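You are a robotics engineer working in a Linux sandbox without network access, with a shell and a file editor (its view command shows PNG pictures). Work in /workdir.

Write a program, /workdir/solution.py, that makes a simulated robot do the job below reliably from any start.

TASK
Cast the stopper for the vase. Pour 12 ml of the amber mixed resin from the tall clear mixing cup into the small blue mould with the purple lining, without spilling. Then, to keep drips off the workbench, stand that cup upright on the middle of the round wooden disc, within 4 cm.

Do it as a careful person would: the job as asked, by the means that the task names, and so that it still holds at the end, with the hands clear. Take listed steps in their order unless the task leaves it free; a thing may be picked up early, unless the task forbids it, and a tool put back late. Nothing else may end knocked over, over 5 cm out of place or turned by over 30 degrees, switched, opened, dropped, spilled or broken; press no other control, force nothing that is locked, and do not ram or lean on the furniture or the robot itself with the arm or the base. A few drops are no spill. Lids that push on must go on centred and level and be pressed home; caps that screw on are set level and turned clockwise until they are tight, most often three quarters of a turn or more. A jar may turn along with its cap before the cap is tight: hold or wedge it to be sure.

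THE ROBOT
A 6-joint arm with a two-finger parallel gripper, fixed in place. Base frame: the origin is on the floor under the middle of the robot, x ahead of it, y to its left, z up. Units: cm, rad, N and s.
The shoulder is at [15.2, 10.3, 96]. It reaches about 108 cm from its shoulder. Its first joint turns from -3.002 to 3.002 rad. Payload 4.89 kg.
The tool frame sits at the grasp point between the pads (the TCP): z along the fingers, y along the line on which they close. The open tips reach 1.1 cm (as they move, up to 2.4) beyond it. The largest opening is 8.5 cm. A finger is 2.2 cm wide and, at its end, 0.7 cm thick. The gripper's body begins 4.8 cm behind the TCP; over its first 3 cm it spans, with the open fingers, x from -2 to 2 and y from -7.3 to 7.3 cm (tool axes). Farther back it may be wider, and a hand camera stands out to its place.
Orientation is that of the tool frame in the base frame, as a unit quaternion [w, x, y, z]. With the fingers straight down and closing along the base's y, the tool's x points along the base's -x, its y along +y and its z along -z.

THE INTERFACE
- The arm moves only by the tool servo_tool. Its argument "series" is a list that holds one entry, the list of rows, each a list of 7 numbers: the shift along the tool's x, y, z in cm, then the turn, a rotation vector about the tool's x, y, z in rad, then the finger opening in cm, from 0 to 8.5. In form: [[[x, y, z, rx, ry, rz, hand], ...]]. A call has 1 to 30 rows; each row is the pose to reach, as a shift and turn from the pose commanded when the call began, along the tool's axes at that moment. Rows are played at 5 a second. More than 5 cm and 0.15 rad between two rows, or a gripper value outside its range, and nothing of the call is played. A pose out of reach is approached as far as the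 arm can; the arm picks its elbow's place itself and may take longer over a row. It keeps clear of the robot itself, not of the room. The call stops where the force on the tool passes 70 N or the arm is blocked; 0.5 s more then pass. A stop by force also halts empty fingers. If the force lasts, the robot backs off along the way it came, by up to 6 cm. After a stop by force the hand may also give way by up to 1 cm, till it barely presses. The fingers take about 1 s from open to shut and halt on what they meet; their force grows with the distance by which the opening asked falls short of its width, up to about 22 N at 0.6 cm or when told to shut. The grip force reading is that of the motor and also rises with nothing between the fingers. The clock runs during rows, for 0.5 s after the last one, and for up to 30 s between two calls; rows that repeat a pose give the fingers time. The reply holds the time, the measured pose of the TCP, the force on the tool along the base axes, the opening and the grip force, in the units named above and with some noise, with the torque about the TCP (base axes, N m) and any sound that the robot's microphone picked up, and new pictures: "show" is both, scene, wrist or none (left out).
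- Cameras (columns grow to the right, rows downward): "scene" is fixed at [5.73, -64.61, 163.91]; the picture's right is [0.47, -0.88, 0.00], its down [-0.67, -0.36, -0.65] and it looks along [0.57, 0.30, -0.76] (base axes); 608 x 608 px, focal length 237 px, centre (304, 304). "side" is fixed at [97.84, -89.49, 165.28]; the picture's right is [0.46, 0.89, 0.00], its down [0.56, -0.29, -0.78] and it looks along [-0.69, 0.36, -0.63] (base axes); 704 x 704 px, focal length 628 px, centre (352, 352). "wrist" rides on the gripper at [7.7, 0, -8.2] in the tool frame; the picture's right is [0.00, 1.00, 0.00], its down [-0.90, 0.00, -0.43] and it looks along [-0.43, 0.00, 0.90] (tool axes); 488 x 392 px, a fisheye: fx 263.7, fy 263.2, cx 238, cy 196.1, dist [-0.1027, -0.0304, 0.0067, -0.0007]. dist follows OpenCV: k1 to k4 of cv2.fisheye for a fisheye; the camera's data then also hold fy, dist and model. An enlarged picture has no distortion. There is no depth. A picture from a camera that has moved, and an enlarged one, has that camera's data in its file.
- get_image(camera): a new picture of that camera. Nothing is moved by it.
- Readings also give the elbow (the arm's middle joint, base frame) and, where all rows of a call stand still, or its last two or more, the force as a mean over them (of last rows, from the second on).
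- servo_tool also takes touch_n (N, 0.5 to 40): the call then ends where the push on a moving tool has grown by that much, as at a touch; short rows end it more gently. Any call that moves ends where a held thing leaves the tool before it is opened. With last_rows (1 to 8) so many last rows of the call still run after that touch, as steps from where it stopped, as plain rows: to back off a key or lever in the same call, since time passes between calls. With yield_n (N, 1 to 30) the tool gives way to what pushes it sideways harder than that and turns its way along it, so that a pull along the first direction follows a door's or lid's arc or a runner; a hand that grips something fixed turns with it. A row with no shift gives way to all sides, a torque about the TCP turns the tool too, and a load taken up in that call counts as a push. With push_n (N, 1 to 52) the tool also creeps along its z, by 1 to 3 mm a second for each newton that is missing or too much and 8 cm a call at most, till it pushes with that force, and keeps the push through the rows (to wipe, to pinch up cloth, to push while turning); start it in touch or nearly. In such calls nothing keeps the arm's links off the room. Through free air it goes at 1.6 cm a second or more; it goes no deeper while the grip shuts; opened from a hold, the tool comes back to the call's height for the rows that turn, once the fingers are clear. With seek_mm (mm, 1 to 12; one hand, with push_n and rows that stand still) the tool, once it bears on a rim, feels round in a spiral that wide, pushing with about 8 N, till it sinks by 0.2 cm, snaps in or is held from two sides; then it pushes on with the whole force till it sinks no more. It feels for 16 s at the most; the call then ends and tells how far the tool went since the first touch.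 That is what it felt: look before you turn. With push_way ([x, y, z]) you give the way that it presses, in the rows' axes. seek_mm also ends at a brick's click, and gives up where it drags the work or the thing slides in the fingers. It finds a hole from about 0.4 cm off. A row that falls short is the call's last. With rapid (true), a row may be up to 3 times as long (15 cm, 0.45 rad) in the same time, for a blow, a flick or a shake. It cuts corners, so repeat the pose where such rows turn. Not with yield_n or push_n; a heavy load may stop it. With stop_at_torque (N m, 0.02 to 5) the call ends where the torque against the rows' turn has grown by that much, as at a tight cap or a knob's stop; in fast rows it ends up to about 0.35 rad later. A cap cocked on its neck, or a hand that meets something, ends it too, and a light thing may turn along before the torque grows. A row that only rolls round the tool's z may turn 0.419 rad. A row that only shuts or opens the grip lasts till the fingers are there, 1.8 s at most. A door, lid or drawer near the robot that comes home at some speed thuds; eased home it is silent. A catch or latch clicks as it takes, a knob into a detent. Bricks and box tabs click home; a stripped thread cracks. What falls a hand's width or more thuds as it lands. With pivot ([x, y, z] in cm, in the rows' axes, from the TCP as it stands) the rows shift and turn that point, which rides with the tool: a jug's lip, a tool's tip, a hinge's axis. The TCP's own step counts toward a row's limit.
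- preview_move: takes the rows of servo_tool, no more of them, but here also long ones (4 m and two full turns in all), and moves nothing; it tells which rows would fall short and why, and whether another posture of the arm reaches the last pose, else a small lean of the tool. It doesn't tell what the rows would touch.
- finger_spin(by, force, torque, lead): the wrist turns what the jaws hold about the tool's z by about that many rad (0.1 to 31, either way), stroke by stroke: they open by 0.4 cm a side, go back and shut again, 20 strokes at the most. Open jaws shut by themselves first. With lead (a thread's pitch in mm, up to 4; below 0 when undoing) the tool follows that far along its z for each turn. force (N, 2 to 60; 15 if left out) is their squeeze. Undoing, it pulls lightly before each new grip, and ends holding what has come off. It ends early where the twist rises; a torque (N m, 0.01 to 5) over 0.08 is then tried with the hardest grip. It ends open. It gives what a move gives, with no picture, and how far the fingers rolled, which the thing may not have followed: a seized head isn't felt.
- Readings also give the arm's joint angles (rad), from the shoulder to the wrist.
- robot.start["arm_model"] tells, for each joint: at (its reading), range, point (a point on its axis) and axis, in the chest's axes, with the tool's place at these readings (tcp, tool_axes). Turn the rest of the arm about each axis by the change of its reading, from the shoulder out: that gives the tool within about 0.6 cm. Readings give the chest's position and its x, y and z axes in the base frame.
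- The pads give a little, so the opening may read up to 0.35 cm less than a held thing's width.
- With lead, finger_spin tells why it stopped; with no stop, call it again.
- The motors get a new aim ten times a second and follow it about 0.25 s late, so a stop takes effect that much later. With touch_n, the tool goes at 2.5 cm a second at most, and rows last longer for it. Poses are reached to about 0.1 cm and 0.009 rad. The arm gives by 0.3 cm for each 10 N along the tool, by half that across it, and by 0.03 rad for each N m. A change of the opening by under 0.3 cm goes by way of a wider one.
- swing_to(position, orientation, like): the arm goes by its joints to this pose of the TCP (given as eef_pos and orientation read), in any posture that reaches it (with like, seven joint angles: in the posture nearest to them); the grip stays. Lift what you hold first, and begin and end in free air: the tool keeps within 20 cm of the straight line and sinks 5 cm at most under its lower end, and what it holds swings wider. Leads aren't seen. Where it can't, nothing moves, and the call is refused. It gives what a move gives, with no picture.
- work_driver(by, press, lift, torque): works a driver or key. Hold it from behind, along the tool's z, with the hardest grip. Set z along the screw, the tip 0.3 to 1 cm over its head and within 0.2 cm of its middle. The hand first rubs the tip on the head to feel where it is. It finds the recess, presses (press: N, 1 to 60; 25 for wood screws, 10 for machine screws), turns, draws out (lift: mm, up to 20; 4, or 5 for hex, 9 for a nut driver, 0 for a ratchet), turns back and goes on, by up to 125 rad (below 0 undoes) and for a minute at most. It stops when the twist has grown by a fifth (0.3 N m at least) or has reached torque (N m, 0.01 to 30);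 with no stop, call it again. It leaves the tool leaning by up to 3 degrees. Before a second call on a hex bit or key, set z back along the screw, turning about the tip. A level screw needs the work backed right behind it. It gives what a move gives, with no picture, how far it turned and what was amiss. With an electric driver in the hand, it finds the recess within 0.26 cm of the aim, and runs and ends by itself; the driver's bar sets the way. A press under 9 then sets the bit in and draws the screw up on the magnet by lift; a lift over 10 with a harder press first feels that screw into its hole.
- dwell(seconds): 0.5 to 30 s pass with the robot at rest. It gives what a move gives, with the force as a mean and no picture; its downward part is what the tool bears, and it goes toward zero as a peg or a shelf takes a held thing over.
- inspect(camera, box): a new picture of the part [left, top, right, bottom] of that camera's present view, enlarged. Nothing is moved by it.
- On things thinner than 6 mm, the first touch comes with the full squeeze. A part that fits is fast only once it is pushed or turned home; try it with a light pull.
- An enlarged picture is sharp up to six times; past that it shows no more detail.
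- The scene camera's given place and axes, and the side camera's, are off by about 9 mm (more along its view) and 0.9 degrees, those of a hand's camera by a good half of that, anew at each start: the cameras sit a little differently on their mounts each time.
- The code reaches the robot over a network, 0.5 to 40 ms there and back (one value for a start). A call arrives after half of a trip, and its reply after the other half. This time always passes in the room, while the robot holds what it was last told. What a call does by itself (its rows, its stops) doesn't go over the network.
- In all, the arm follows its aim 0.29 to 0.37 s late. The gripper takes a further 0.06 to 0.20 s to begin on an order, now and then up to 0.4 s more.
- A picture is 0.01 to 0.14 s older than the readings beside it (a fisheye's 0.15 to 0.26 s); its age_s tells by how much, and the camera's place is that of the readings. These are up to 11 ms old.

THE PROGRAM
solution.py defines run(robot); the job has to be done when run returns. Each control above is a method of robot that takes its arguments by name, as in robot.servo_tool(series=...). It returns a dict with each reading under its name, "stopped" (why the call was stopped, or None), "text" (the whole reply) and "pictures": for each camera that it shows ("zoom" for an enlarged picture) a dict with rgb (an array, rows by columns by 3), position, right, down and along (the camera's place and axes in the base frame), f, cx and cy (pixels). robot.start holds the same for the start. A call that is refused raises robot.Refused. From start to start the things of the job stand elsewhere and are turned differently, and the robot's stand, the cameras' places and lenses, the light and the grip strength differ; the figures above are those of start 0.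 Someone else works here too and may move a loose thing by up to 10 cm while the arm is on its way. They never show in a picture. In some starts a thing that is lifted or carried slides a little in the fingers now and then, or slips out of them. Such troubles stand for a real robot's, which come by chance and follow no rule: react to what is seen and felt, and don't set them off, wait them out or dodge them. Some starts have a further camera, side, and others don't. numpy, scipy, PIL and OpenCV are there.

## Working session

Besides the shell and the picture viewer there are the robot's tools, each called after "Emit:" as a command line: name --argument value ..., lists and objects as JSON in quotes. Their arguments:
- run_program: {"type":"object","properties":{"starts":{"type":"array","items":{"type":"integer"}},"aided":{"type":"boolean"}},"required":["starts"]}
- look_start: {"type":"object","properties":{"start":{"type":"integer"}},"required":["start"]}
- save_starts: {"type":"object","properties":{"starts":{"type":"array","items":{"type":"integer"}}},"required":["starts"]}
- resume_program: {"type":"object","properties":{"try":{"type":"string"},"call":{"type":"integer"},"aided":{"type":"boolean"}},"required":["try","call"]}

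Start 0 reads:
clock: 0.0
eef_pos: [48.95, -20.68, 122.8]
orientation: [0.0, 0.0, 1.0, 0.0]
contact_force: [-1.0, 0.8, 0.3]
moment: [0.0, -0.01, -0.02]
width: 8.52
finger_force: 0.0
joint angles: [-0.733, -0.059, 0.0, 1.41, 1.351, 1.571, -0.733]
elbow: [4.74, 2.04, 138.22]
chest position: [0.0, -0.01, 96.0]
chest axes: [[1.0, 0.0, 0.0], [0.0, 1.0, 0.0], [0.0, 0.0, 1.0]]
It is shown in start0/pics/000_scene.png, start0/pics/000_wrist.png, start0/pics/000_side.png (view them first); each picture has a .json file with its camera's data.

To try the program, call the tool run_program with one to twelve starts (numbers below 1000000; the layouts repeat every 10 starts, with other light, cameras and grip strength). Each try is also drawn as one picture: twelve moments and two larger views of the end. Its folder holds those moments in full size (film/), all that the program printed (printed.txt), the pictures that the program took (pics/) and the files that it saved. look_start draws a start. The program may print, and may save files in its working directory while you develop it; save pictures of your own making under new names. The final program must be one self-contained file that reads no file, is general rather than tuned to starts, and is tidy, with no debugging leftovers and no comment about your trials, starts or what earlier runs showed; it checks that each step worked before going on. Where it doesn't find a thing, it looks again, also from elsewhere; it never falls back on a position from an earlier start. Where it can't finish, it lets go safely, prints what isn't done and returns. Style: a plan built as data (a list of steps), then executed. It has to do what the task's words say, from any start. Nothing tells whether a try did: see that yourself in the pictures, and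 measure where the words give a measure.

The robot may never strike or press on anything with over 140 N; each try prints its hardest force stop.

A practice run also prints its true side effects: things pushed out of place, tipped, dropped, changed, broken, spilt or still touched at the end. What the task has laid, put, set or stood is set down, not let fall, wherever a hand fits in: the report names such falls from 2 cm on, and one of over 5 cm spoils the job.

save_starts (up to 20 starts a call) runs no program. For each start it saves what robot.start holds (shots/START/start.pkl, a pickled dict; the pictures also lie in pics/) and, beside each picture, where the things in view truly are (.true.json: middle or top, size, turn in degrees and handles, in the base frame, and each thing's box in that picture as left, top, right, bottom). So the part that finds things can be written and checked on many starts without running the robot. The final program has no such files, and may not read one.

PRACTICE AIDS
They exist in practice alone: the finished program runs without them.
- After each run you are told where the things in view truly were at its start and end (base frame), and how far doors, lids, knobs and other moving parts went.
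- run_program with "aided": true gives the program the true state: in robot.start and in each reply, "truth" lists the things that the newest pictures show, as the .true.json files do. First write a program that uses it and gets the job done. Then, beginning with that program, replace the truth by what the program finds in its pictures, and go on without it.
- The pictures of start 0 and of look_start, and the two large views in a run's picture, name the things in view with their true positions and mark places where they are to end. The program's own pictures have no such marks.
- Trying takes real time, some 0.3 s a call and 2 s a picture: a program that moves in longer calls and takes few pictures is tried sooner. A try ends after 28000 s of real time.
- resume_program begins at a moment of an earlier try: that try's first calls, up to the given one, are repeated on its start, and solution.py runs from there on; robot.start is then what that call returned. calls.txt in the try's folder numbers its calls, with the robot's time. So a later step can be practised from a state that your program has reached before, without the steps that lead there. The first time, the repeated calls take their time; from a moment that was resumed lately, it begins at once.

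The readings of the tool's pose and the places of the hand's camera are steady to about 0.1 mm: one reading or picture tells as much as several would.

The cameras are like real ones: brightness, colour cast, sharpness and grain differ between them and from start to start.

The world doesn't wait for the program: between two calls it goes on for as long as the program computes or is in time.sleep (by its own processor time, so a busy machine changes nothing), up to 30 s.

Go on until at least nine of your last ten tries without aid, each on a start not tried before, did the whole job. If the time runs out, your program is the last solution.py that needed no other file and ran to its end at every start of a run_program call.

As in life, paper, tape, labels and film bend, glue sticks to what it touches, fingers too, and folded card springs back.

```bash
cd /workdir; ls -laR . | head -50; cat start0/pics/*.json; nproc; free -g
```

```text
.:
total 16
drwxr-xr-x  4 agent agent 4096 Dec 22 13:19 .
drwxr-xr-x 22 root  root  4096 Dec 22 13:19 ..
drwxr-xr-x  2 agent agent 4096 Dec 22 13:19 pics
drwxr-xr-x  3 agent agent 4096 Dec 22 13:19 start0

./pics:
total 8
drwxr-xr-x 2 agent agent 4096 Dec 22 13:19 .
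drwxr-xr-x 4 agent agent 4096 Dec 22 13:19 ..

./start0:
total 12
drwxr-xr-x 3 agent agent 4096 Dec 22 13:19 .
drwxr-xr-x 4 agent agent 4096 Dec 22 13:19 ..
drwxr-xr-x 2 agent agent 4096 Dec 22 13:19 pics

./start0/pics:
total 1408
drwxr-xr-x 2 agent agent   4096 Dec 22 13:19 .
drwxr-xr-x 3 agent agent   4096 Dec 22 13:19 ..
-rw-r--r-- 1 agent agent    194 Jan  1  1970 000_scene.json
-rw-r--r-- 1 agent agent 467429 Jan  1  1970 000_scene.png
-rw-r--r-- 1 agent agent    195 Jan  1  1970 000_side.json
-rw-r--r-- 1 agent agent 716064 Jan  1  1970 000_side.png
-rw-r--r-- 1 agent agent    270 Jan  1  1970 000_wrist.json
-rw-r--r-- 1 agent agent 231978 Jan  1  1970 000_wrist.png
{"position": [5.73, -64.61, 163.91], "right": [0.4684, -0.8835, 0.0], "down": [-0.673, -0.3568, -0.648], "along": [0.5725, 0.3035, -0.7617], "f": 236.9, "cx": 304.0, "cy": 304.0, "age_s": 0.043}{"position": [97.84, -89.49, 165.28], "right": [0.4586, 0.8886, 0.0], "down": [0.5585, -0.2882, -0.7778], "along": [-0.6912, 0.3567, -0.6285], "f": 627.7, "cx": 352.0, "cy": 352.0, "age_s": 0.04}{"position": [41.24, -20.73, 130.92], "right": [-0.0006, 1.0, 0.0002], "down": [0.902, 0.0004, 0.4318], "along": [0.4318, 0.0004, -0.902], "f": 263.7, "cx": 238.0, "cy": 196.1, "fy": 263.2, "dist": [-0.1027, -0.0304, 0.0067, -0.0007], "model": "fisheye", "age_s": 0.194}2
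               total        used        free      shared  buff/cache   available
Mem:               3           0           3           0           0           3
Swap:              0           0           0
```

View /workdir/start0/pics/000_scene.png

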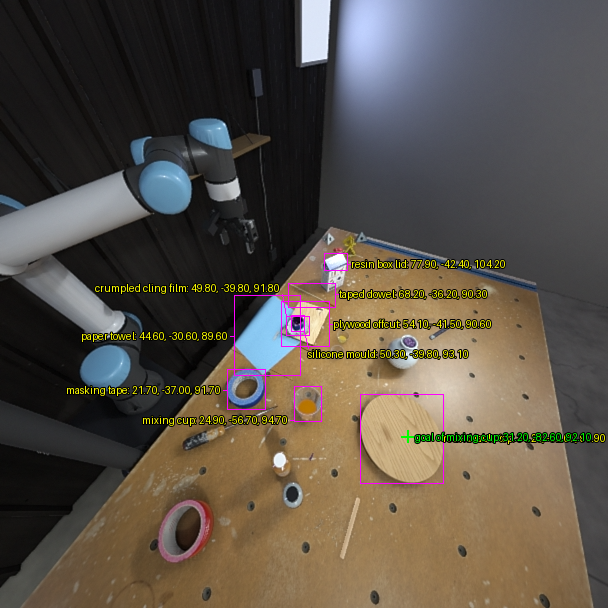

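View /workdir/start0/pics/000_wrist.png

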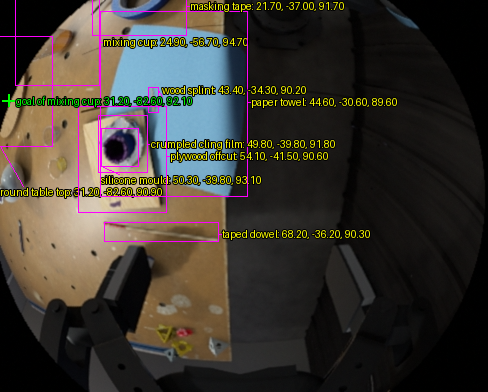

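View /workdir/start0/pics/000_side.png

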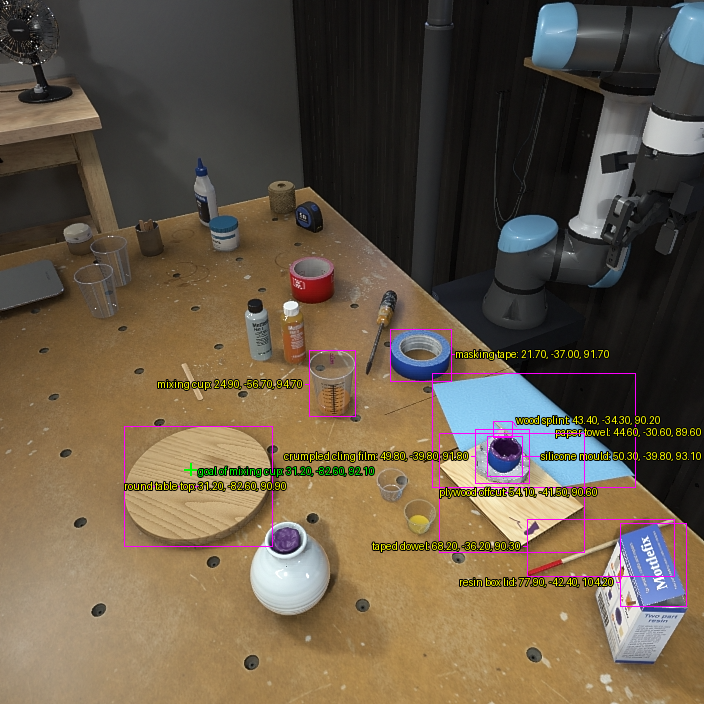

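Emit:
save_starts --starts '[0,1,2,3,4,5,6,7,8,9,10,11,12,13,14,15,16,17,18,19]'

```text
shots/0: start.pkl, pics/000_scene.true.json, pics/000_wrist.true.json, pics/000_side.true.json
shots/1: start.pkl, pics/000_scene.true.json, pics/000_wrist.true.json, pics/000_side.true.json
shots/2: start.pkl, pics/000_scene.true.json, pics/000_wrist.true.json, pics/000_side.true.json
shots/3: start.pkl, pics/000_scene.true.json, pics/000_wrist.true.json, pics/000_side.true.json
shots/4: start.pkl, pics/000_scene.true.json, pics/000_wrist.true.json, pics/000_side.true.json
shots/5: start.pkl, pics/000_scene.true.json, pics/000_wrist.true.json, pics/000_side.true.json
shots/6: start.pkl, pics/000_scene.true.json, pics/000_wrist.true.json, pics/000_side.true.json
shots/7: start.pkl, pics/000_scene.true.json, pics/000_wrist.true.json, pics/000_side.true.json
shots/8: start.pkl, pics/000_scene.true.json, pics/000_wrist.true.json, pics/000_side.true.json
shots/9: start.pkl, pics/000_scene.true.json, pics/000_wrist.true.json, pics/000_side.true.json
shots/10: start.pkl, pics/000_scene.true.json, pics/000_wrist.true.json, pics/000_side.true.json
shots/11: start.pkl, pics/000_scene.true.json, pics/000_wrist.true.json, pics/000_side.true.json
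shots/12: start.pkl, pics/000_scene.true.json, pics/000_wrist.true.json, pics/000_side.true.json
shots/13: start.pkl, pics/000_scene.true.json, pics/000_wrist.true.json, pics/000_side.true.json
shots/14: start.pkl, pics/000_scene.true.json, pics/000_wrist.true.json, pics/000_side.true.json
shots/15: start.pkl, pics/000_scene.true.json, pics/000_wrist.true.json, pics/000_side.true.json
shots/16: start.pkl, pics/000_scene.true.json, pics/000_wrist.true.json, pics/000_side.true.json
shots/17: start.pkl, pics/000_scene.true.json, pics/000_wrist.true.json, pics/000_side.true.json
shots/18: start.pkl, pics/000_scene.true.json, pics/000_wrist.true.json, pics/000_side.true.json
shots/19: start.pkl, pics/000_scene.true.json, pics/000_wrist.true.json, pics/000_side.true.json
```

```bash
cd /workdir; ls shots/0 shots/0/pics; cat shots/0/pics/000_side.true.json; echo; python3 -c "
import pickle
s=pickle.load(open('shots/0/start.pkl','rb'))
for k,v in s.items():
    if k=='pictures':
        for c,p in v.items(): print(c,{a:(b if a!='rgb' else b.shape) for a,b in p.items()})
    else: print(k,':',v)
"; python3 -c "import cv2,scipy,numpy,sys;print(cv2.__version__,scipy.__version__,numpy.__version__,sys.version)"; pip list 2>/dev/null
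```

```text
shots/0:
pics
start.pkl

shots/0/pics:
000_scene.json
000_scene.png
000_scene.true.json
000_side.json
000_side.png
000_side.true.json
000_wrist.json
000_wrist.png
000_wrist.true.json
{"time_s": 0.0, "things": [{"name": "mixing cup", "centre": [24.9, -56.7, 94.7], "size": [7.4, 7.3, 9.5], "yaw": 121.0, "tilt": 0, "foot_top_z": [90.0, 99.5], "box": [309, 350, 355, 416]}, {"name": "silicone mould", "centre": [50.3, -39.8, 93.1], "size": [4.8, 4.8, 3.8], "yaw": 0.0, "tilt": 0, "foot_top_z": [91.2, 95.0], "box": [487, 436, 522, 476]}, {"name": "round table top", "centre": [31.2, -82.6, 90.9], "size": [22.0, 22.0, 1.8], "yaw": 44.0, "tilt": 0, "foot_top_z": [90.0, 91.8], "box": [124, 426, 272, 546]}, {"name": "paper towel", "centre": [44.6, -30.6, 89.6], "corners": [[35.8, -19.3, 82.8], [28.3, -38.5, 90.0], [53.6, -46.2, 90.0], [60.9, -22.3, 89.9]], "top_z": 90.2, "own_corners": [[28.3, -38.5, 90.0], [53.6, -46.2, 90.0], [60.9, -22.3, 89.9], [35.8, -19.3, 82.8]], "lies_open": 0.95, "box": [432, 373, 635, 487]}, {"name": "wood splint", "centre": [43.4, -34.3, 90.2], "size": [4.2, 0.6, 0.2], "yaw": 4.0, "tilt": 0, "foot_top_z": [90.1, 90.3], "box": [493, 421, 512, 437]}, {"name": "crumpled cling film", "centre": [49.8, -39.8, 91.8], "corners": [[50.6, -36.0, 91.3], [45.8, -40.4, 91.3], [49.6, -44.3, 91.8], [54.5, -39.4, 91.2]], "top_z": 93.9, "box": [475, 429, 529, 483]}, {"name": "plywood offcut", "centre": [54.1, -41.5, 90.6], "size": [17.5, 13.0, 1.2], "yaw": 4.0, "tilt": 0, "foot_top_z": [90.0, 91.2], "box": [439, 433, 584, 552]}, {"name": "resin box lid", "centre": [77.9, -42.4, 104.2], "handles": [[78.5, -41.4, 105.3]], "moves": "turns", "axis": [0.87, -0.5, 0.0], "pivot": [76.8, -44.3, 102.7], "now": 36.5, "shut_open": [0.0, 170.0], "box": [620, 523, 686, 606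]}, {"name": "taped dowel", "centre": [68.2, -36.2, 90.3], "size": [24.0, 0.7, 0.7], "yaw": -97.0, "tilt": 0, "foot_top_z": [90.0, 90.7], "box": [527, 519, 674, 576]}, {"name": "masking tape", "centre": [21.7, -37.0, 91.7], "size": [11.2, 11.2, 3.4], "yaw": 10.0, "tilt": 0, "foot_top_z": [90.0, 93.4], "box": [390, 329, 451, 381]}]}
stopped : None
text : clock: 0.0
eef_pos: [48.95, -20.68, 122.8]
orientation: [0.0, 0.0, 1.0, 0.0]
contact_force: [-1.0, 0.8, 0.3]
moment: [0.0, -0.01, -0.02]
width: 8.52
finger_force: 0.0
joint angles: [-0.733, -0.059, 0.0, 1.41, 1.351, 1.571, -0.733]
elbow: [4.74, 2.04, 138.22]
chest position: [0.0, -0.01, 96.0]
chest axes: [[1.0, 0.0, 0.0], [0.0, 1.0, 0.0], [0.0, 0.0, 1.0]]
clock : 0.0
eef_pos : [48.95, -20.68, 122.8]
orientation : [0.0, 0.0, 1.0, 0.0]
contact_force : [-1.0, 0.8, 0.3]
moment : [0.0, -0.01, -0.02]
width : 8.52
finger_force : 0.0
joint angles : [-0.733, -0.059, 0.0, 1.41, 1.351, 1.571, -0.733]
elbow : [4.74, 2.04, 138.22]
chest position : [0.0, -0.01, 96.0]
chest axes : [[1.0, 0.0, 0.0], [0.0, 1.0, 0.0], [0.0, 0.0, 1.0]]
scene {'position': array([  5.73, -64.61, 163.91]), 'right': array([ 0.4684, -0.8835,  0.    ]), 'down': array([-0.673 , -0.3568, -0.648 ]), 'along': array([ 0.5725,  0.3035, -0.7617]), 'f': 236.9, 'cx': 304.0, 'cy': 304.0, 'age_s': 0.043, 'rgb': (608, 608, 3)}
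wrist {'position': array([ 41.24, -20.73, 130.92]), 'right': array([-6.e-04,  1.e+00,  2.e-04]), 'down': array([9.020e-01, 4.000e-04, 4.318e-01]), 'along': array([ 4.318e-01,  4.000e-04, -9.020e-01]), 'f': 263.7, 'cx': 238.0, 'cy': 196.1, 'fy': 263.2, 'dist': array([-0.1027, -0.0304,  0.0067, -0.0007]), 'model': 'fisheye', 'age_s': 0.194, 'rgb': (392, 488, 3)}
side {'position': array([ 97.84, -89.49, 165.28]), 'right': array([0.4586, 0.8886, 0.    ]), 'down': array([ 0.5585, -0.2882, -0.7778]), 'along': array([-0.6912,  0.3567, -0.6285]), 'f': 627.7, 'cx': 352.0, 'cy': 352.0, 'age_s': 0.04, 'rgb': (704, 704, 3)}
arm_model : {'at': [-0.73356, -0.05917, 0.0, 1.40988, 1.35106, 1.57149, -0.73391], 'range': [[-2.96706, 2.96706], [-1.65806, 1.95477], [0.0, 0.0], [0.03491, 2.86234], [-1.15192, 4.76475], [-2.96706, 2.96706], [-3.05433, 3.05433]], 'point': [[6.0, 0.0, 0.0], [15.24, 10.25, 0.0], [15.24, 10.25, 0.0], [4.6, 2.2, 42.43], [33.01, -23.41, 50.99], [41.52, -13.97, 50.99], [48.95, -20.68, 40.99]], 'axis': [[0.0, 0.0, 1.0], [0.6695, 0.7428, 0.0], [0.0, 0.0, 0.0], [0.6695, 0.7428, 0.0], [-0.6695, -0.7428, 0.0], [-0.7428, 0.6695, -0.0005], [-0.0001, -0.0008, -1.0]], 'slides': [False, False, False, False, False, False, False], 'tcp': [48.94, -20.69, 26.79], 'tool_axes': [[-1.0, -0.0003, 0.0001], [-0.0003, 1.0, -0.0008], [-0.0001, -0.0008, -1.0]]}
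4.12.0 1.16.1 2.3.5 3.13.15 (main, Aug  5 2026, 12:25:43) [GCC 15.3.0]
```

```bash
cd /workdir; python3 -c "
import pickle,json,numpy as np
for i in range(20):
    s=pickle.load(open(f'shots/{i}/start.pkl','rb'))
    print('==',i,s['eef_pos'],s['orientation'],s['joint angles'],s['chest position'],s['arm_model']['point'][0], list(s['pictures']))
    for c in ('scene','side','wrist'):
        if c in s['pictures']:
            p=s['pictures'][c];print('   ',c,p['position'],p['along'],p['f'],p['rgb'].shape,p.get('dist'))
    seen={}
    for c in ('scene','side','wrist'):
        for t in json.load(open(f'shots/{i}/pics/000_{c}.true.json'))['things']: seen[t['name']]=t
    for n in ('mixing cup','silicone mould','round table top','plywood offcut'):
        t=seen.get(n); print('   ',n,t and (t['centre'],t['size'],t['yaw'],t['foot_top_z']))
    print('    ',[n for n in seen])
"
python3 -c "
from PIL import Image
for c,sz in (('scene',500),('side',500)):
  for h in (0,1):
    im=Image.new('RGB',(sz*4,sz*3))
    for i in range(10):
        im.paste(Image.open(f'shots/{i+10*h}/pics/000_{c}.png').resize((sz,sz)),(sz*(i%4),sz*(i//4)))
    im.save(f'pics/all_{c}{h}.png')
"
```

```text
== 0 [48.95, -20.68, 122.8] [0.0, 0.0, 1.0, 0.0] [-0.733, -0.059, 0.0, 1.41, 1.351, 1.571, -0.733] [0.0, -0.01, 96.0] [6.0, 0.0, 0.0] ['scene', 'wrist', 'side']
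    scene [  5.73 -64.61 163.91] [ 0.5725  0.3035 -0.7617] 236.9 (608, 608, 3) None
    side [ 97.84 -89.49 165.28] [-0.6912  0.3567 -0.6285] 627.7 (704, 704, 3) None
    wrist [ 41.24 -20.73 130.92] [ 4.318e-01  4.000e-04 -9.020e-01] 263.7 (392, 488, 3) [-0.1027 -0.0304  0.0067 -0.0007]
    mixing cup ([24.9, -56.7, 94.7], [7.4, 7.3, 9.5], 121.0, [90.0, 99.5])
    silicone mould ([50.3, -39.8, 93.1], [4.8, 4.8, 3.8], 0.0, [91.2, 95.0])
    round table top ([31.2, -82.6, 90.9], [22.0, 22.0, 1.8], 44.0, [90.0, 91.8])
    plywood offcut ([54.1, -41.5, 90.6], [17.5, 13.0, 1.2], 4.0, [90.0, 91.2])
     ['mixing cup', 'silicone mould', 'round table top', 'paper towel', 'wood splint', 'crumpled cling film', 'plywood offcut', 'resin box lid', 'taped dowel', 'masking tape']
== 1 [19.64, -44.81, 120.88] [0.0, 0.0, 1.0, -0.001] [-1.566, -0.089, 0.0, 1.487, 1.4, 1.571, -1.566] [-0.0, -0.0, 95.99] [6.0, 0.0, 0.0] ['scene', 'wrist', 'side']
    scene [ 39.39 -64.82 147.76] [-0.4709  0.1392 -0.8711] 264.6 (608, 608, 3) None
    side [ 98.23 -50.24 167.95] [-0.7373  0.015  -0.6754] 715.0 (704, 704, 3) None
    wrist [ 11.96 -44.87 129.02] [ 4.294e-01 -7.000e-04 -9.031e-01] 263.7 (392, 488, 3) [-0.1027 -0.0304  0.0067 -0.0007]
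    mixing cup ([28.3, -53.0, 94.7], [7.4, 7.3, 9.5], -17.0, [90.0, 99.5])
    silicone mould ([45.3, -39.8, 93.1], [4.8, 4.8, 3.8], 0.0, [91.2, 95.0])
    round table top ([24.7, -79.9, 90.9], [22.0, 22.0, 1.8], -26.0, [90.0, 91.8])
    plywood offcut ([49.1, -41.5, 90.6], [17.5, 13.0, 1.2], 4.0, [90.0, 91.2])
     ['mixing cup', 'silicone mould', 'round table top', 'bottle cap', 'masking tape', 'hardener bottle', 'screwdriver', 'resin bottle', 'wood splint', 'measuring cup', 'crumpled cling film', 'paper towel', 'plywood offcut', 'sheathing tape']
== 2 [19.87, 43.05, 121.58] [0.0, 0.0, 1.0, 0.0] [0.958, -0.124, 0.0, 1.499, 1.375, 1.571, 0.958] [-0.01, -0.01, 96.01] [6.0, 0.0, 0.0] ['scene', 'wrist', 'side']
    scene [ 22.49 -49.18 148.04] [ 0.3828  0.6485 -0.6579] 246.3 (608, 608, 3) None
    side [ 58.77  85.38 188.11] [-0.0283 -0.5882 -0.8082] 614.0 (704, 704, 3) None
    wrist [ 12.24  43.02 129.74] [ 4.302e-01 -1.000e-04 -9.027e-01] 263.7 (392, 488, 3) [-0.1027 -0.0304  0.0067 -0.0007]
    mixing cup ([73.1, 29.3, 94.7], [7.4, 7.3, 9.5], -40.0, [90.0, 99.5])
    silicone mould ([44.8, 45.3, 93.1], [4.8, 4.8, 3.8], 90.0, [91.2, 95.0])
    round table top ([98.7, 12.0, 90.9], [22.0, 22.0, 1.8], 144.0, [90.0, 91.8])
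    plywood offcut ([46.5, 49.1, 90.6], [17.5, 13.0, 1.2], 94.0, [90.0, 91.2])
     ['mixing cup', 'silicone mould', 'round table top', 'paper towel', 'wood splint', 'crumpled cling film', 'plywood offcut', 'taped dowel', 'resin box lid']
== 3 [2.52, -47.37, 119.65] [0.0, 0.0, 1.0, 0.0] [-1.93, -0.077, 0.0, 1.508, 1.431, 1.571, -1.93] [0.02, -0.01, 96.02] [6.0, 0.0, 0.0] ['scene', 'wrist', 'side']
    scene [ 22.17 -64.68 163.66] [ 0.1355  0.2537 -0.9578] 238.3 (608, 608, 3) None
    side [ 73.39 -27.62 182.64] [-0.5012 -0.2348 -0.8329] 715.2 (704, 704, 3) None
    wrist [ -5.14 -47.38 127.78] [ 0.4302 -0.0013 -0.9027] 263.7 (392, 488, 3) [-0.1027 -0.0304  0.0067 -0.0007]
    mixing cup ([25.5, -59.0, 94.7], [7.4, 7.3, 9.5], -7.0, [90.0, 99.5])
    silicone mould ([45.3, -39.8, 93.1], [4.8, 4.8, 3.8], 0.0, [91.2, 95.0])
    round table top ([25.7, -88.4, 90.9], [22.0, 22.0, 1.8], 123.0, [90.0, 91.8])
    plywood offcut None
     ['mixing cup', 'silicone mould', 'round table top', 'bottle cap', 'hardener bottle', 'resin bottle', 'screwdriver', 'sheathing tape', 'masking tape', 'putty scrap', 'stirring stick']
== 4 [34.34, -29.18, 120.97] [0.0, -0.001, 1.0, -0.001] [-1.134, -0.237, 0.0, 1.606, 1.37, 1.571, -1.136] [-0.01, -0.01, 95.98] [6.0, 0.0, 0.0] ['scene', 'wrist', 'side']
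    scene [  5.5  -64.78 163.73] [ 0.396   0.1768 -0.9011] 299.7 (608, 608, 3) None
    side [ 87.12 -91.2  170.5 ] [-0.6399  0.3614 -0.6782] 691.2 (704, 704, 3) None
    wrist [ 26.71 -29.16 129.13] [ 4.300e-01  5.000e-04 -9.029e-01] 263.7 (392, 488, 3) [-0.1027 -0.0304  0.0067 -0.0007]
    mixing cup ([21.7, -59.2, 94.7], [7.4, 7.3, 9.5], -106.0, [90.0, 99.5])
    silicone mould ([45.3, -39.8, 93.1], [4.8, 4.8, 3.8], 0.0, [91.2, 95.0])
    round table top ([26.9, -80.5, 90.9], [22.0, 22.0, 1.8], -54.0, [90.0, 91.8])
    plywood offcut ([49.1, -41.5, 90.6], [17.5, 13.0, 1.2], 4.0, [90.0, 91.2])
     ['mixing cup', 'silicone mould', 'round table top', 'wood splint', 'paper towel', 'crumpled cling film', 'masking tape', 'plywood offcut', 'measuring cup', 'taped dowel', 'resin box lid']
== 5 [34.79, 30.18, 125.66] [0.0, 0.0, 1.0, 0.0] [0.482, -0.183, 0.0, 1.442, 1.258, 1.571, 0.482] [0.01, 0.0, 95.99] [6.0, 0.0, 0.0] ['scene', 'wrist', 'side']
    scene [ 40.11 -48.94 148.18] [ 0.0839  0.8313 -0.5495] 245.6 (608, 608, 3) None
    side [ 69.59 105.91 159.99] [-0.1255 -0.8183 -0.5609] 641.9 (704, 704, 3) None
    wrist [ 27.08  30.18 133.79] [ 4.296e-01  4.000e-04 -9.030e-01] 263.7 (392, 488, 3) [-0.1027 -0.0304  0.0067 -0.0007]
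    mixing cup ([64.1, 28.1, 94.7], [7.4, 7.3, 9.5], -117.0, [90.0, 99.5])
    silicone mould ([44.8, 45.3, 93.1], [4.8, 4.8, 3.8], 90.0, [91.2, 95.0])
    round table top ([95.2, 10.7, 90.9], [22.0, 22.0, 1.8], -172.0, [90.0, 91.8])
    plywood offcut ([46.5, 49.1, 90.6], [17.5, 13.0, 1.2], 94.0, [90.0, 91.2])
     ['mixing cup', 'silicone mould', 'round table top', 'wood splint', 'paper towel', 'masking tape', 'crumpled cling film', 'plywood offcut', 'bottle cap']
== 6 [49.05, -28.17, 121.58] [0.0, 0.0, 1.0, 0.0] [-0.843, 0.028, 0.0, 1.356, 1.384, 1.571, -0.843] [0.01, 0.01, 96.01] [6.0, 0.0, 0.0] ['scene', 'wrist', 'side']
    scene [ 22.17 -50.02 163.61] [ 0.135  -0.0152 -0.9907] 248.0 (608, 608, 3) None
    side [  -9.39 -105.02  175.47] [ 0.3879  0.4867 -0.7827] 633.6 (704, 704, 3) None
    wrist [ 41.36 -28.22 129.72] [ 4.307e-01  6.000e-04 -9.025e-01] 263.7 (392, 488, 3) [-0.1027 -0.0304  0.0067 -0.0007]
    mixing cup ([33.5, -54.1, 94.7], [7.4, 7.3, 9.5], 103.0, [90.0, 99.5])
    silicone mould ([50.3, -39.8, 93.1], [4.8, 4.8, 3.8], 0.0, [91.2, 95.0])
    round table top ([29.8, -81.6, 90.9], [22.0, 22.0, 1.8], 54.0, [90.0, 91.8])
    plywood offcut ([54.1, -41.5, 90.6], [17.5, 13.0, 1.2], 4.0, [90.0, 91.2])
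     ['mixing cup', 'silicone mould', 'round table top', 'crumpled cling film', 'paper towel', 'wood splint', 'plywood offcut', 'resin box lid', 'taped dowel', 'masking tape', 'resin box', 'measuring cup']
== 7 [47.87, -29.17, 122.6] [0.0, 0.0, 1.0, 0.0] [-0.874, 0.021, 0.0, 1.335, 1.358, 1.571, -0.874] [0.0, 0.03, 95.99] [6.0, 0.0, 0.0] ['scene', 'wrist', 'side']
    scene [ 22.5  -64.69 163.59] [ 0.3572  0.2146 -0.909 ] 278.4 (608, 608, 3) None
    side [   1.81 -125.06  166.69] [ 0.2465  0.6636 -0.7063] 629.2 (704, 704, 3) None
    wrist [ 40.22 -29.11 130.73] [ 4.300e-01  8.000e-04 -9.029e-01] 263.7 (392, 488, 3) [-0.1027 -0.0304  0.0067 -0.0007]
    mixing cup ([29.9, -53.4, 94.7], [7.4, 7.3, 9.5], 103.0, [90.0, 99.5])
    silicone mould ([45.3, -39.8, 93.1], [4.8, 4.8, 3.8], 0.0, [91.2, 95.0])
    round table top ([26.8, -83.1, 90.9], [22.0, 22.0, 1.8], 144.0, [90.0, 91.8])
    plywood offcut ([49.1, -41.5, 90.6], [17.5, 13.0, 1.2], 4.0, [90.0, 91.2])
     ['mixing cup', 'silicone mould', 'round table top', 'crumpled cling film', 'resin box lid', 'paper towel', 'wood splint', 'plywood offcut', 'taped dowel', 'resin box', 'measuring cup', 'masking tape']
== 8 [23.38, 41.87, 118.06] [0.0, 0.0, 1.0, 0.0] [0.878, -0.134, 0.0, 1.599, 1.466, 1.571, 0.878] [0.01, 0.01, 96.0] [6.0, 0.0, 0.0] ['scene', 'wrist', 'side']
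    scene [ 40.37 -49.01 148.15] [ 0.2913  0.7713 -0.5658] 236.3 (608, 608, 3) None
    side [113.9   83.05 174.17] [-0.4543 -0.6059 -0.653 ] 613.5 (704, 704, 3) None
    wrist [ 15.74  41.92 126.18] [ 4.301e-01  7.000e-04 -9.028e-01] 263.7 (392, 488, 3) [-0.1027 -0.0304  0.0067 -0.0007]
    mixing cup ([71.0, 25.6, 94.7], [7.4, 7.3, 9.5], 41.0, [90.0, 99.5])
    silicone mould ([44.8, 45.3, 93.1], [4.8, 4.8, 3.8], 90.0, [91.2, 95.0])
    round table top ([99.9, 14.6, 90.9], [22.0, 22.0, 1.8], 12.0, [90.0, 91.8])
    plywood offcut ([46.5, 49.1, 90.6], [17.5, 13.0, 1.2], 94.0, [90.0, 91.2])
     ['mixing cup', 'silicone mould', 'round table top', 'paper towel', 'wood splint', 'crumpled cling film', 'plywood offcut', 'taped dowel', 'masking tape', 'resin box lid']
== 9 [14.7, -42.11, 121.43] [0.0, 0.0, 1.0, 0.0] [-1.684, -0.18, 0.0, 1.55, 1.37, 1.571, -1.684] [-0.01, 0.01, 96.02] [6.0, 0.0, 0.0] ['scene', 'wrist', 'side']
    scene [ 39.57 -64.84 163.69] [-0.3348  0.1205 -0.9346] 275.9 (608, 608, 3) None
    side [ 97.13 -84.63 163.37] [-0.7584  0.279  -0.5891] 655.0 (704, 704, 3) None
    wrist [  7.08 -42.08 129.59] [ 0.4311  0.0014 -0.9023] 263.7 (392, 488, 3) [-0.1027 -0.0304  0.0067 -0.0007]
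    mixing cup ([24.1, -56.1, 94.7], [7.4, 7.3, 9.5], -9.0, [90.0, 99.5])
    silicone mould ([40.3, -39.8, 93.1], [4.8, 4.8, 3.8], 0.0, [91.2, 95.0])
    round table top ([20.1, -89.1, 90.9], [22.0, 22.0, 1.8], -87.0, [90.0, 91.8])
    plywood offcut ([44.1, -41.5, 90.6], [17.5, 13.0, 1.2], 4.0, [90.0, 91.2])
     ['mixing cup', 'silicone mould', 'round table top', 'bottle cap', 'masking tape', 'hardener bottle', 'screwdriver', 'wood splint', 'resin bottle', 'crumpled cling film', 'paper towel', 'measuring cup', 'plywood offcut', 'sheathing tape']
== 10 [-13.88, -76.32, 116.03] [0.0, 0.0, 1.0, 0.0] [-1.997, 0.855, 0.0, 0.284, 1.141, 1.571, -1.997] [-0.01, -0.0, 96.0] [6.0, 0.0, 0.0] ['scene', 'wrist', 'side']
    scene [ 21.85 -64.97 163.61] [-0.1131  0.0201 -0.9934] 243.3 (608, 608, 3) None
    side [ 81.22 -58.15 175.83] [-0.6229  0.0882 -0.7773] 599.7 (704, 704, 3) None
    wrist [-21.58 -76.38 124.12] [ 4.294e-01  3.000e-04 -9.031e-01] 263.7 (392, 488, 3) [-0.1027 -0.0304  0.0067 -0.0007]
    mixing cup ([-35.0, -82.0, 94.7], [7.4, 7.3, 9.5], 70.0, [90.0, 99.5])
    silicone mould ([50.3, -39.8, 93.1], [4.8, 4.8, 3.8], 0.0, [91.2, 95.0])
    round table top ([31.2, -82.6, 90.9], [22.0, 22.0, 1.8], 44.0, [90.0, 91.8])
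    plywood offcut None
     ['mixing cup', 'silicone mould', 'round table top', 'bottle cap', 'resin bottle', 'stirring stick', 'hardener bottle', 'pot lid', 'stick tin', 'sheathing tape']
== 11 [27.85, -34.17, 119.71] [0.0, 0.0, 1.0, 0.0] [-1.339, -0.246, 0.0, 1.646, 1.4, 1.571, -1.339] [-0.0, -0.0, 96.0] [6.0, 0.0, 0.0] ['scene', 'wrist', 'side']
    scene [ 39.55 -49.82 147.69] [-0.3511  0.1358 -0.9264] 245.8 (608, 608, 3) None
    side [ 77.36   0.26 161.49] [-0.589  -0.5177 -0.6206] 967.1 (704, 704, 3) None
    wrist [ 20.22 -34.16 127.85] [ 0.4308 -0.0012 -0.9025] 263.7 (392, 488, 3) [-0.1027 -0.0304  0.0067 -0.0007]
    mixing cup ([28.3, -53.0, 94.7], [7.4, 7.3, 9.5], -17.0, [90.0, 99.5])
    silicone mould ([45.3, -39.8, 93.1], [4.8, 4.8, 3.8], 0.0, [91.2, 95.0])
    round table top ([24.7, -79.9, 90.9], [22.0, 22.0, 1.8], -26.0, [90.0, 91.8])
    plywood offcut ([49.1, -41.5, 90.6], [17.5, 13.0, 1.2], 4.0, [90.0, 91.2])
     ['mixing cup', 'silicone mould', 'round table top', 'masking tape', 'wood splint', 'paper towel', 'crumpled cling film', 'plywood offcut', 'bottle cap', 'screwdriver', 'measuring cup', 'hardener bottle']
== 12 [47.52, 21.64, 122.86] [0.0, 0.0, 1.0, 0.0] [0.19, -0.08, 0.0, 1.428, 1.347, 1.571, 0.19] [-0.0, -0.03, 96.01] [6.0, 0.0, 0.0] ['scene', 'wrist', 'side']
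    scene [ 22.74 -49.21 148.2 ] [ 0.5781  0.6178 -0.5329] 262.9 (608, 608, 3) None
    side [113.89  67.21 186.64] [-0.4452 -0.4823 -0.7545] 626.2 (704, 704, 3) None
    wrist [ 39.71  21.7  130.91] [ 4.307e-01  6.000e-04 -9.025e-01] 263.7 (392, 488, 3) [-0.1027 -0.0304  0.0067 -0.0007]
    mixing cup ([73.1, 29.3, 94.7], [7.4, 7.3, 9.5], -40.0, [90.0, 99.5])
    silicone mould ([44.8, 45.3, 93.1], [4.8, 4.8, 3.8], 90.0, [91.2, 95.0])
    round table top ([98.7, 12.0, 90.9], [22.0, 22.0, 1.8], 144.0, [90.0, 91.8])
    plywood offcut ([46.5, 49.1, 90.6], [17.5, 13.0, 1.2], 94.0, [90.0, 91.2])
     ['mixing cup', 'silicone mould', 'round table top', 'bottle cap', 'masking tape', 'hardener bottle', 'wood splint', 'screwdriver', 'crumpled cling film', 'paper towel', 'measuring cup', 'resin bottle', 'plywood offcut']
== 13 [-21.64, -74.48, 115.98] [0.0, 0.0, 1.0, 0.0] [-2.096, 0.909, 0.0, 0.182, 1.091, 1.571, -2.096] [0.0, 0.01, 96.0] [6.0, 0.0, 0.0] ['scene', 'wrist', 'side']
    scene [ 21.7  -50.17 163.65] [-0.2343 -0.1318 -0.9632] 223.1 (608, 608, 3) None
    side [ 54.7    0.85 215.62] [-0.2698 -0.4446 -0.8541] 967.1 (704, 704, 3) None
    wrist [-29.31 -74.46 124.12] [ 4.293e-01 -8.000e-04 -9.031e-01] 263.7 (392, 488, 3) [-0.1027 -0.0304  0.0067 -0.0007]
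    mixing cup ([-40.0, -82.0, 94.7], [7.4, 7.3, 9.5], 70.0, [90.0, 99.5])
    silicone mould ([45.3, -39.8, 93.1], [4.8, 4.8, 3.8], 0.0, [91.2, 95.0])
    round table top ([25.7, -88.4, 90.9], [22.0, 22.0, 1.8], 123.0, [90.0, 91.8])
    plywood offcut None
     ['mixing cup', 'silicone mould', 'round table top', 'bottle cap', 'resin bottle', 'stirring stick', 'pot lid', 'stick tin', 'hardener bottle', 'bead pot']
== 14 [-17.74, -75.52, 115.99] [0.0, 0.0, 1.0, 0.0] [-2.046, 0.88, 0.0, 0.239, 1.119, 1.571, -2.046] [0.01, -0.01, 96.0] [6.0, 0.0, 0.0] ['scene', 'wrist', 'side']
    scene [ 21.75 -50.23 163.65] [-0.1978 -0.1805 -0.9635] 233.5 (608, 608, 3) None
    side [ 62.42 -84.12 181.26] [-0.4258  0.3253 -0.8443] 628.2 (704, 704, 3) None
    wrist [-25.37 -75.56 124.14] [ 0.4299 -0.002  -0.9029] 263.7 (392, 488, 3) [-0.1027 -0.0304  0.0067 -0.0007]
    mixing cup ([-40.0, -82.0, 94.7], [7.4, 7.3, 9.5], 70.0, [90.0, 99.5])
    silicone mould ([45.3, -39.8, 93.1], [4.8, 4.8, 3.8], 0.0, [91.2, 95.0])
    round table top ([26.9, -80.5, 90.9], [22.0, 22.0, 1.8], -54.0, [90.0, 91.8])
    plywood offcut None
     ['mixing cup', 'silicone mould', 'round table top', 'bottle cap', 'resin bottle', 'stirring stick', 'hardener bottle', 'sheathing tape', 'pot lid', 'stick tin']
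== 15 [45.49, 13.39, 124.87] [0.0, 0.0, 1.0, 0.0] [0.0, -0.19, 0.0, 1.466, 1.278, 1.571, -0.002] [0.01, 0.0, 96.01] [6.0, 0.0, 0.0] ['scene', 'wrist', 'side']
    scene [ 22.51  64.22 148.  ] [ 0.3932 -0.6093 -0.6885] 255.7 (608, 608, 3) None
    side [124.65 -11.81 177.78] [-0.5624  0.2818 -0.7773] 582.0 (704, 704, 3) None
    wrist [ 37.75  13.41 133.02] [ 0.4312  0.0016 -0.9023] 263.7 (392, 488, 3) [-0.1027 -0.0304  0.0067 -0.0007]
    mixing cup ([64.1, 28.1, 94.7], [7.4, 7.3, 9.5], -116.0, [90.0, 99.5])
    silicone mould ([44.7, 45.4, 93.1], [4.8, 4.8, 3.8], 90.0, [91.2, 95.0])
    round table top ([95.2, 10.7, 90.9], [22.0, 22.0, 1.8], -172.0, [90.0, 91.8])
    plywood offcut None
     ['mixing cup', 'silicone mould', 'round table top', 'bottle cap', 'masking tape', 'hardener bottle', 'screwdriver', 'resin bottle', 'sheathing tape', 'wood splint']
== 16 [8.69, -46.28, 116.01] [0.0, 0.0, 1.0, 0.0] [-1.805, -0.112, 0.0, 1.632, 1.52, 1.571, -1.805] [0.0, 0.0, 95.98] [6.0, 0.0, 0.0] ['scene', 'wrist', 'side']
    scene [ 39.67 -64.66 163.69] [-0.2533  0.261  -0.9315] 309.1 (608, 608, 3) None
    side [ 52.4    9.02 166.65] [-0.2617 -0.6972 -0.6674] 925.6 (704, 704, 3) None
    wrist [  1.   -46.37 124.17] [ 0.4294  0.001  -0.9031] 263.7 (392, 488, 3) [-0.1027 -0.0304  0.0067 -0.0007]
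    mixing cup ([33.5, -54.1, 94.7], [7.4, 7.3, 9.5], 103.0, [90.0, 99.5])
    silicone mould ([50.3, -39.8, 93.1], [4.8, 4.8, 3.8], 0.0, [91.2, 95.0])
    round table top ([29.8, -81.6, 90.9], [22.0, 22.0, 1.8], 54.0, [90.0, 91.8])
    plywood offcut None
     ['mixing cup', 'silicone mould', 'round table top', 'bottle cap', 'hardener bottle', 'resin bottle', 'screwdriver', 'masking tape', 'sheathing tape', 'putty scrap', 'stirring stick']
== 17 [-2.76, -55.99, 116.01] [-0.001, 0.0, 1.0, 0.0] [-1.965, 0.14, 0.0, 1.377, 1.518, 1.573, -1.965] [0.01, -0.0, 95.99] [6.0, 0.0, 0.0] ['scene', 'wrist', 'side']
    scene [ 39.51 -50.26 147.73] [-0.3852 -0.2041 -0.9   ] 220.1 (608, 608, 3) None
    side [ 85.4  -62.53 173.79] [-0.6576  0.1156 -0.7444] 624.0 (704, 704, 3) None
    wrist [-10.49 -55.94 124.18] [ 4.293e-01 -7.000e-04 -9.031e-01] 263.7 (392, 488, 3) [-0.1027 -0.0304  0.0067 -0.0007]
    mixing cup ([29.9, -53.4, 94.7], [7.4, 7.3, 9.5], 103.0, [90.0, 99.5])
    silicone mould ([45.3, -39.8, 93.1], [4.8, 4.8, 3.8], 0.0, [91.2, 95.0])
    round table top ([26.8, -83.1, 90.9], [22.0, 22.0, 1.8], 144.0, [90.0, 91.8])
    plywood offcut None
     ['mixing cup', 'silicone mould', 'round table top', 'bottle cap', 'hardener bottle', 'resin bottle', 'sheathing tape', 'screwdriver', 'stirring stick', 'masking tape']
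== 18 [25.84, 39.75, 126.11] [0.0, 0.0, 1.0, 0.0] [0.801, -0.117, 0.0, 1.374, 1.257, 1.571, 0.801] [0.01, -0.0, 95.99] [6.0, 0.0, 0.0] ['scene', 'wrist', 'side']
    scene [ 22.5  -63.82 148.78] [ 0.3896  0.9181 -0.0733] 287.2 (608, 608, 3) None
    side [ 93.71  87.51 181.15] [-0.286  -0.6223 -0.7287] 603.6 (704, 704, 3) None
    wrist [ 18.09  39.78 134.26] [ 0.4293  0.002  -0.9031] 263.7 (392, 488, 3) [-0.1027 -0.0304  0.0067 -0.0007]
    mixing cup ([71.0, 25.6, 94.7], [7.4, 7.3, 9.5], 41.0, [90.0, 99.5])
    silicone mould ([44.7, 45.4, 93.1], [4.8, 4.8, 3.8], 90.0, [91.2, 95.0])
    round table top ([99.9, 14.6, 90.9], [22.0, 22.0, 1.8], 12.0, [90.0, 91.8])
    plywood offcut ([46.4, 49.1, 90.6], [17.5, 13.0, 1.2], 94.0, [90.0, 91.2])
     ['mixing cup', 'silicone mould', 'round table top', 'paper towel', 'wood splint', 'crumpled cling film', 'plywood offcut', 'masking tape']
== 19 [21.58, -39.79, 120.89] [0.0, 0.0, 1.0, 0.0] [-1.517, -0.187, 0.0, 1.571, 1.382, 1.571, -1.517] [-0.0, 0.01, 96.01] [6.0, 0.0, 0.0] ['scene', 'wrist', 'side']
    scene [  5.51 -64.76 147.73] [ 0.3979  0.1878 -0.898 ] 243.0 (608, 608, 3) None
    side [ 71.55  -8.91 173.52] [-0.5475 -0.4319 -0.7167] 902.4 (704, 704, 3) None
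    wrist [ 13.89 -39.86 129.03] [ 0.4303  0.     -0.9027] 263.7 (392, 488, 3) [-0.1027 -0.0304  0.0067 -0.0007]
    mixing cup ([24.1, -56.1, 94.7], [7.4, 7.3, 9.5], -9.0, [90.0, 99.5])
    silicone mould ([40.3, -39.8, 93.1], [4.8, 4.8, 3.8], 0.0, [91.2, 95.0])
    round table top ([20.1, -89.1, 90.9], [22.0, 22.0, 1.8], -87.0, [90.0, 91.8])
    plywood offcut ([44.1, -41.5, 90.6], [17.5, 13.0, 1.2], 4.0, [90.0, 91.2])
     ['mixing cup', 'silicone mould', 'round table top', 'masking tape', 'wood splint', 'bottle cap', 'crumpled cling film', 'paper towel', 'measuring cup', 'plywood offcut', 'hardener bottle', 'screwdriver', 'putty scrap', 'resin bottle']
```

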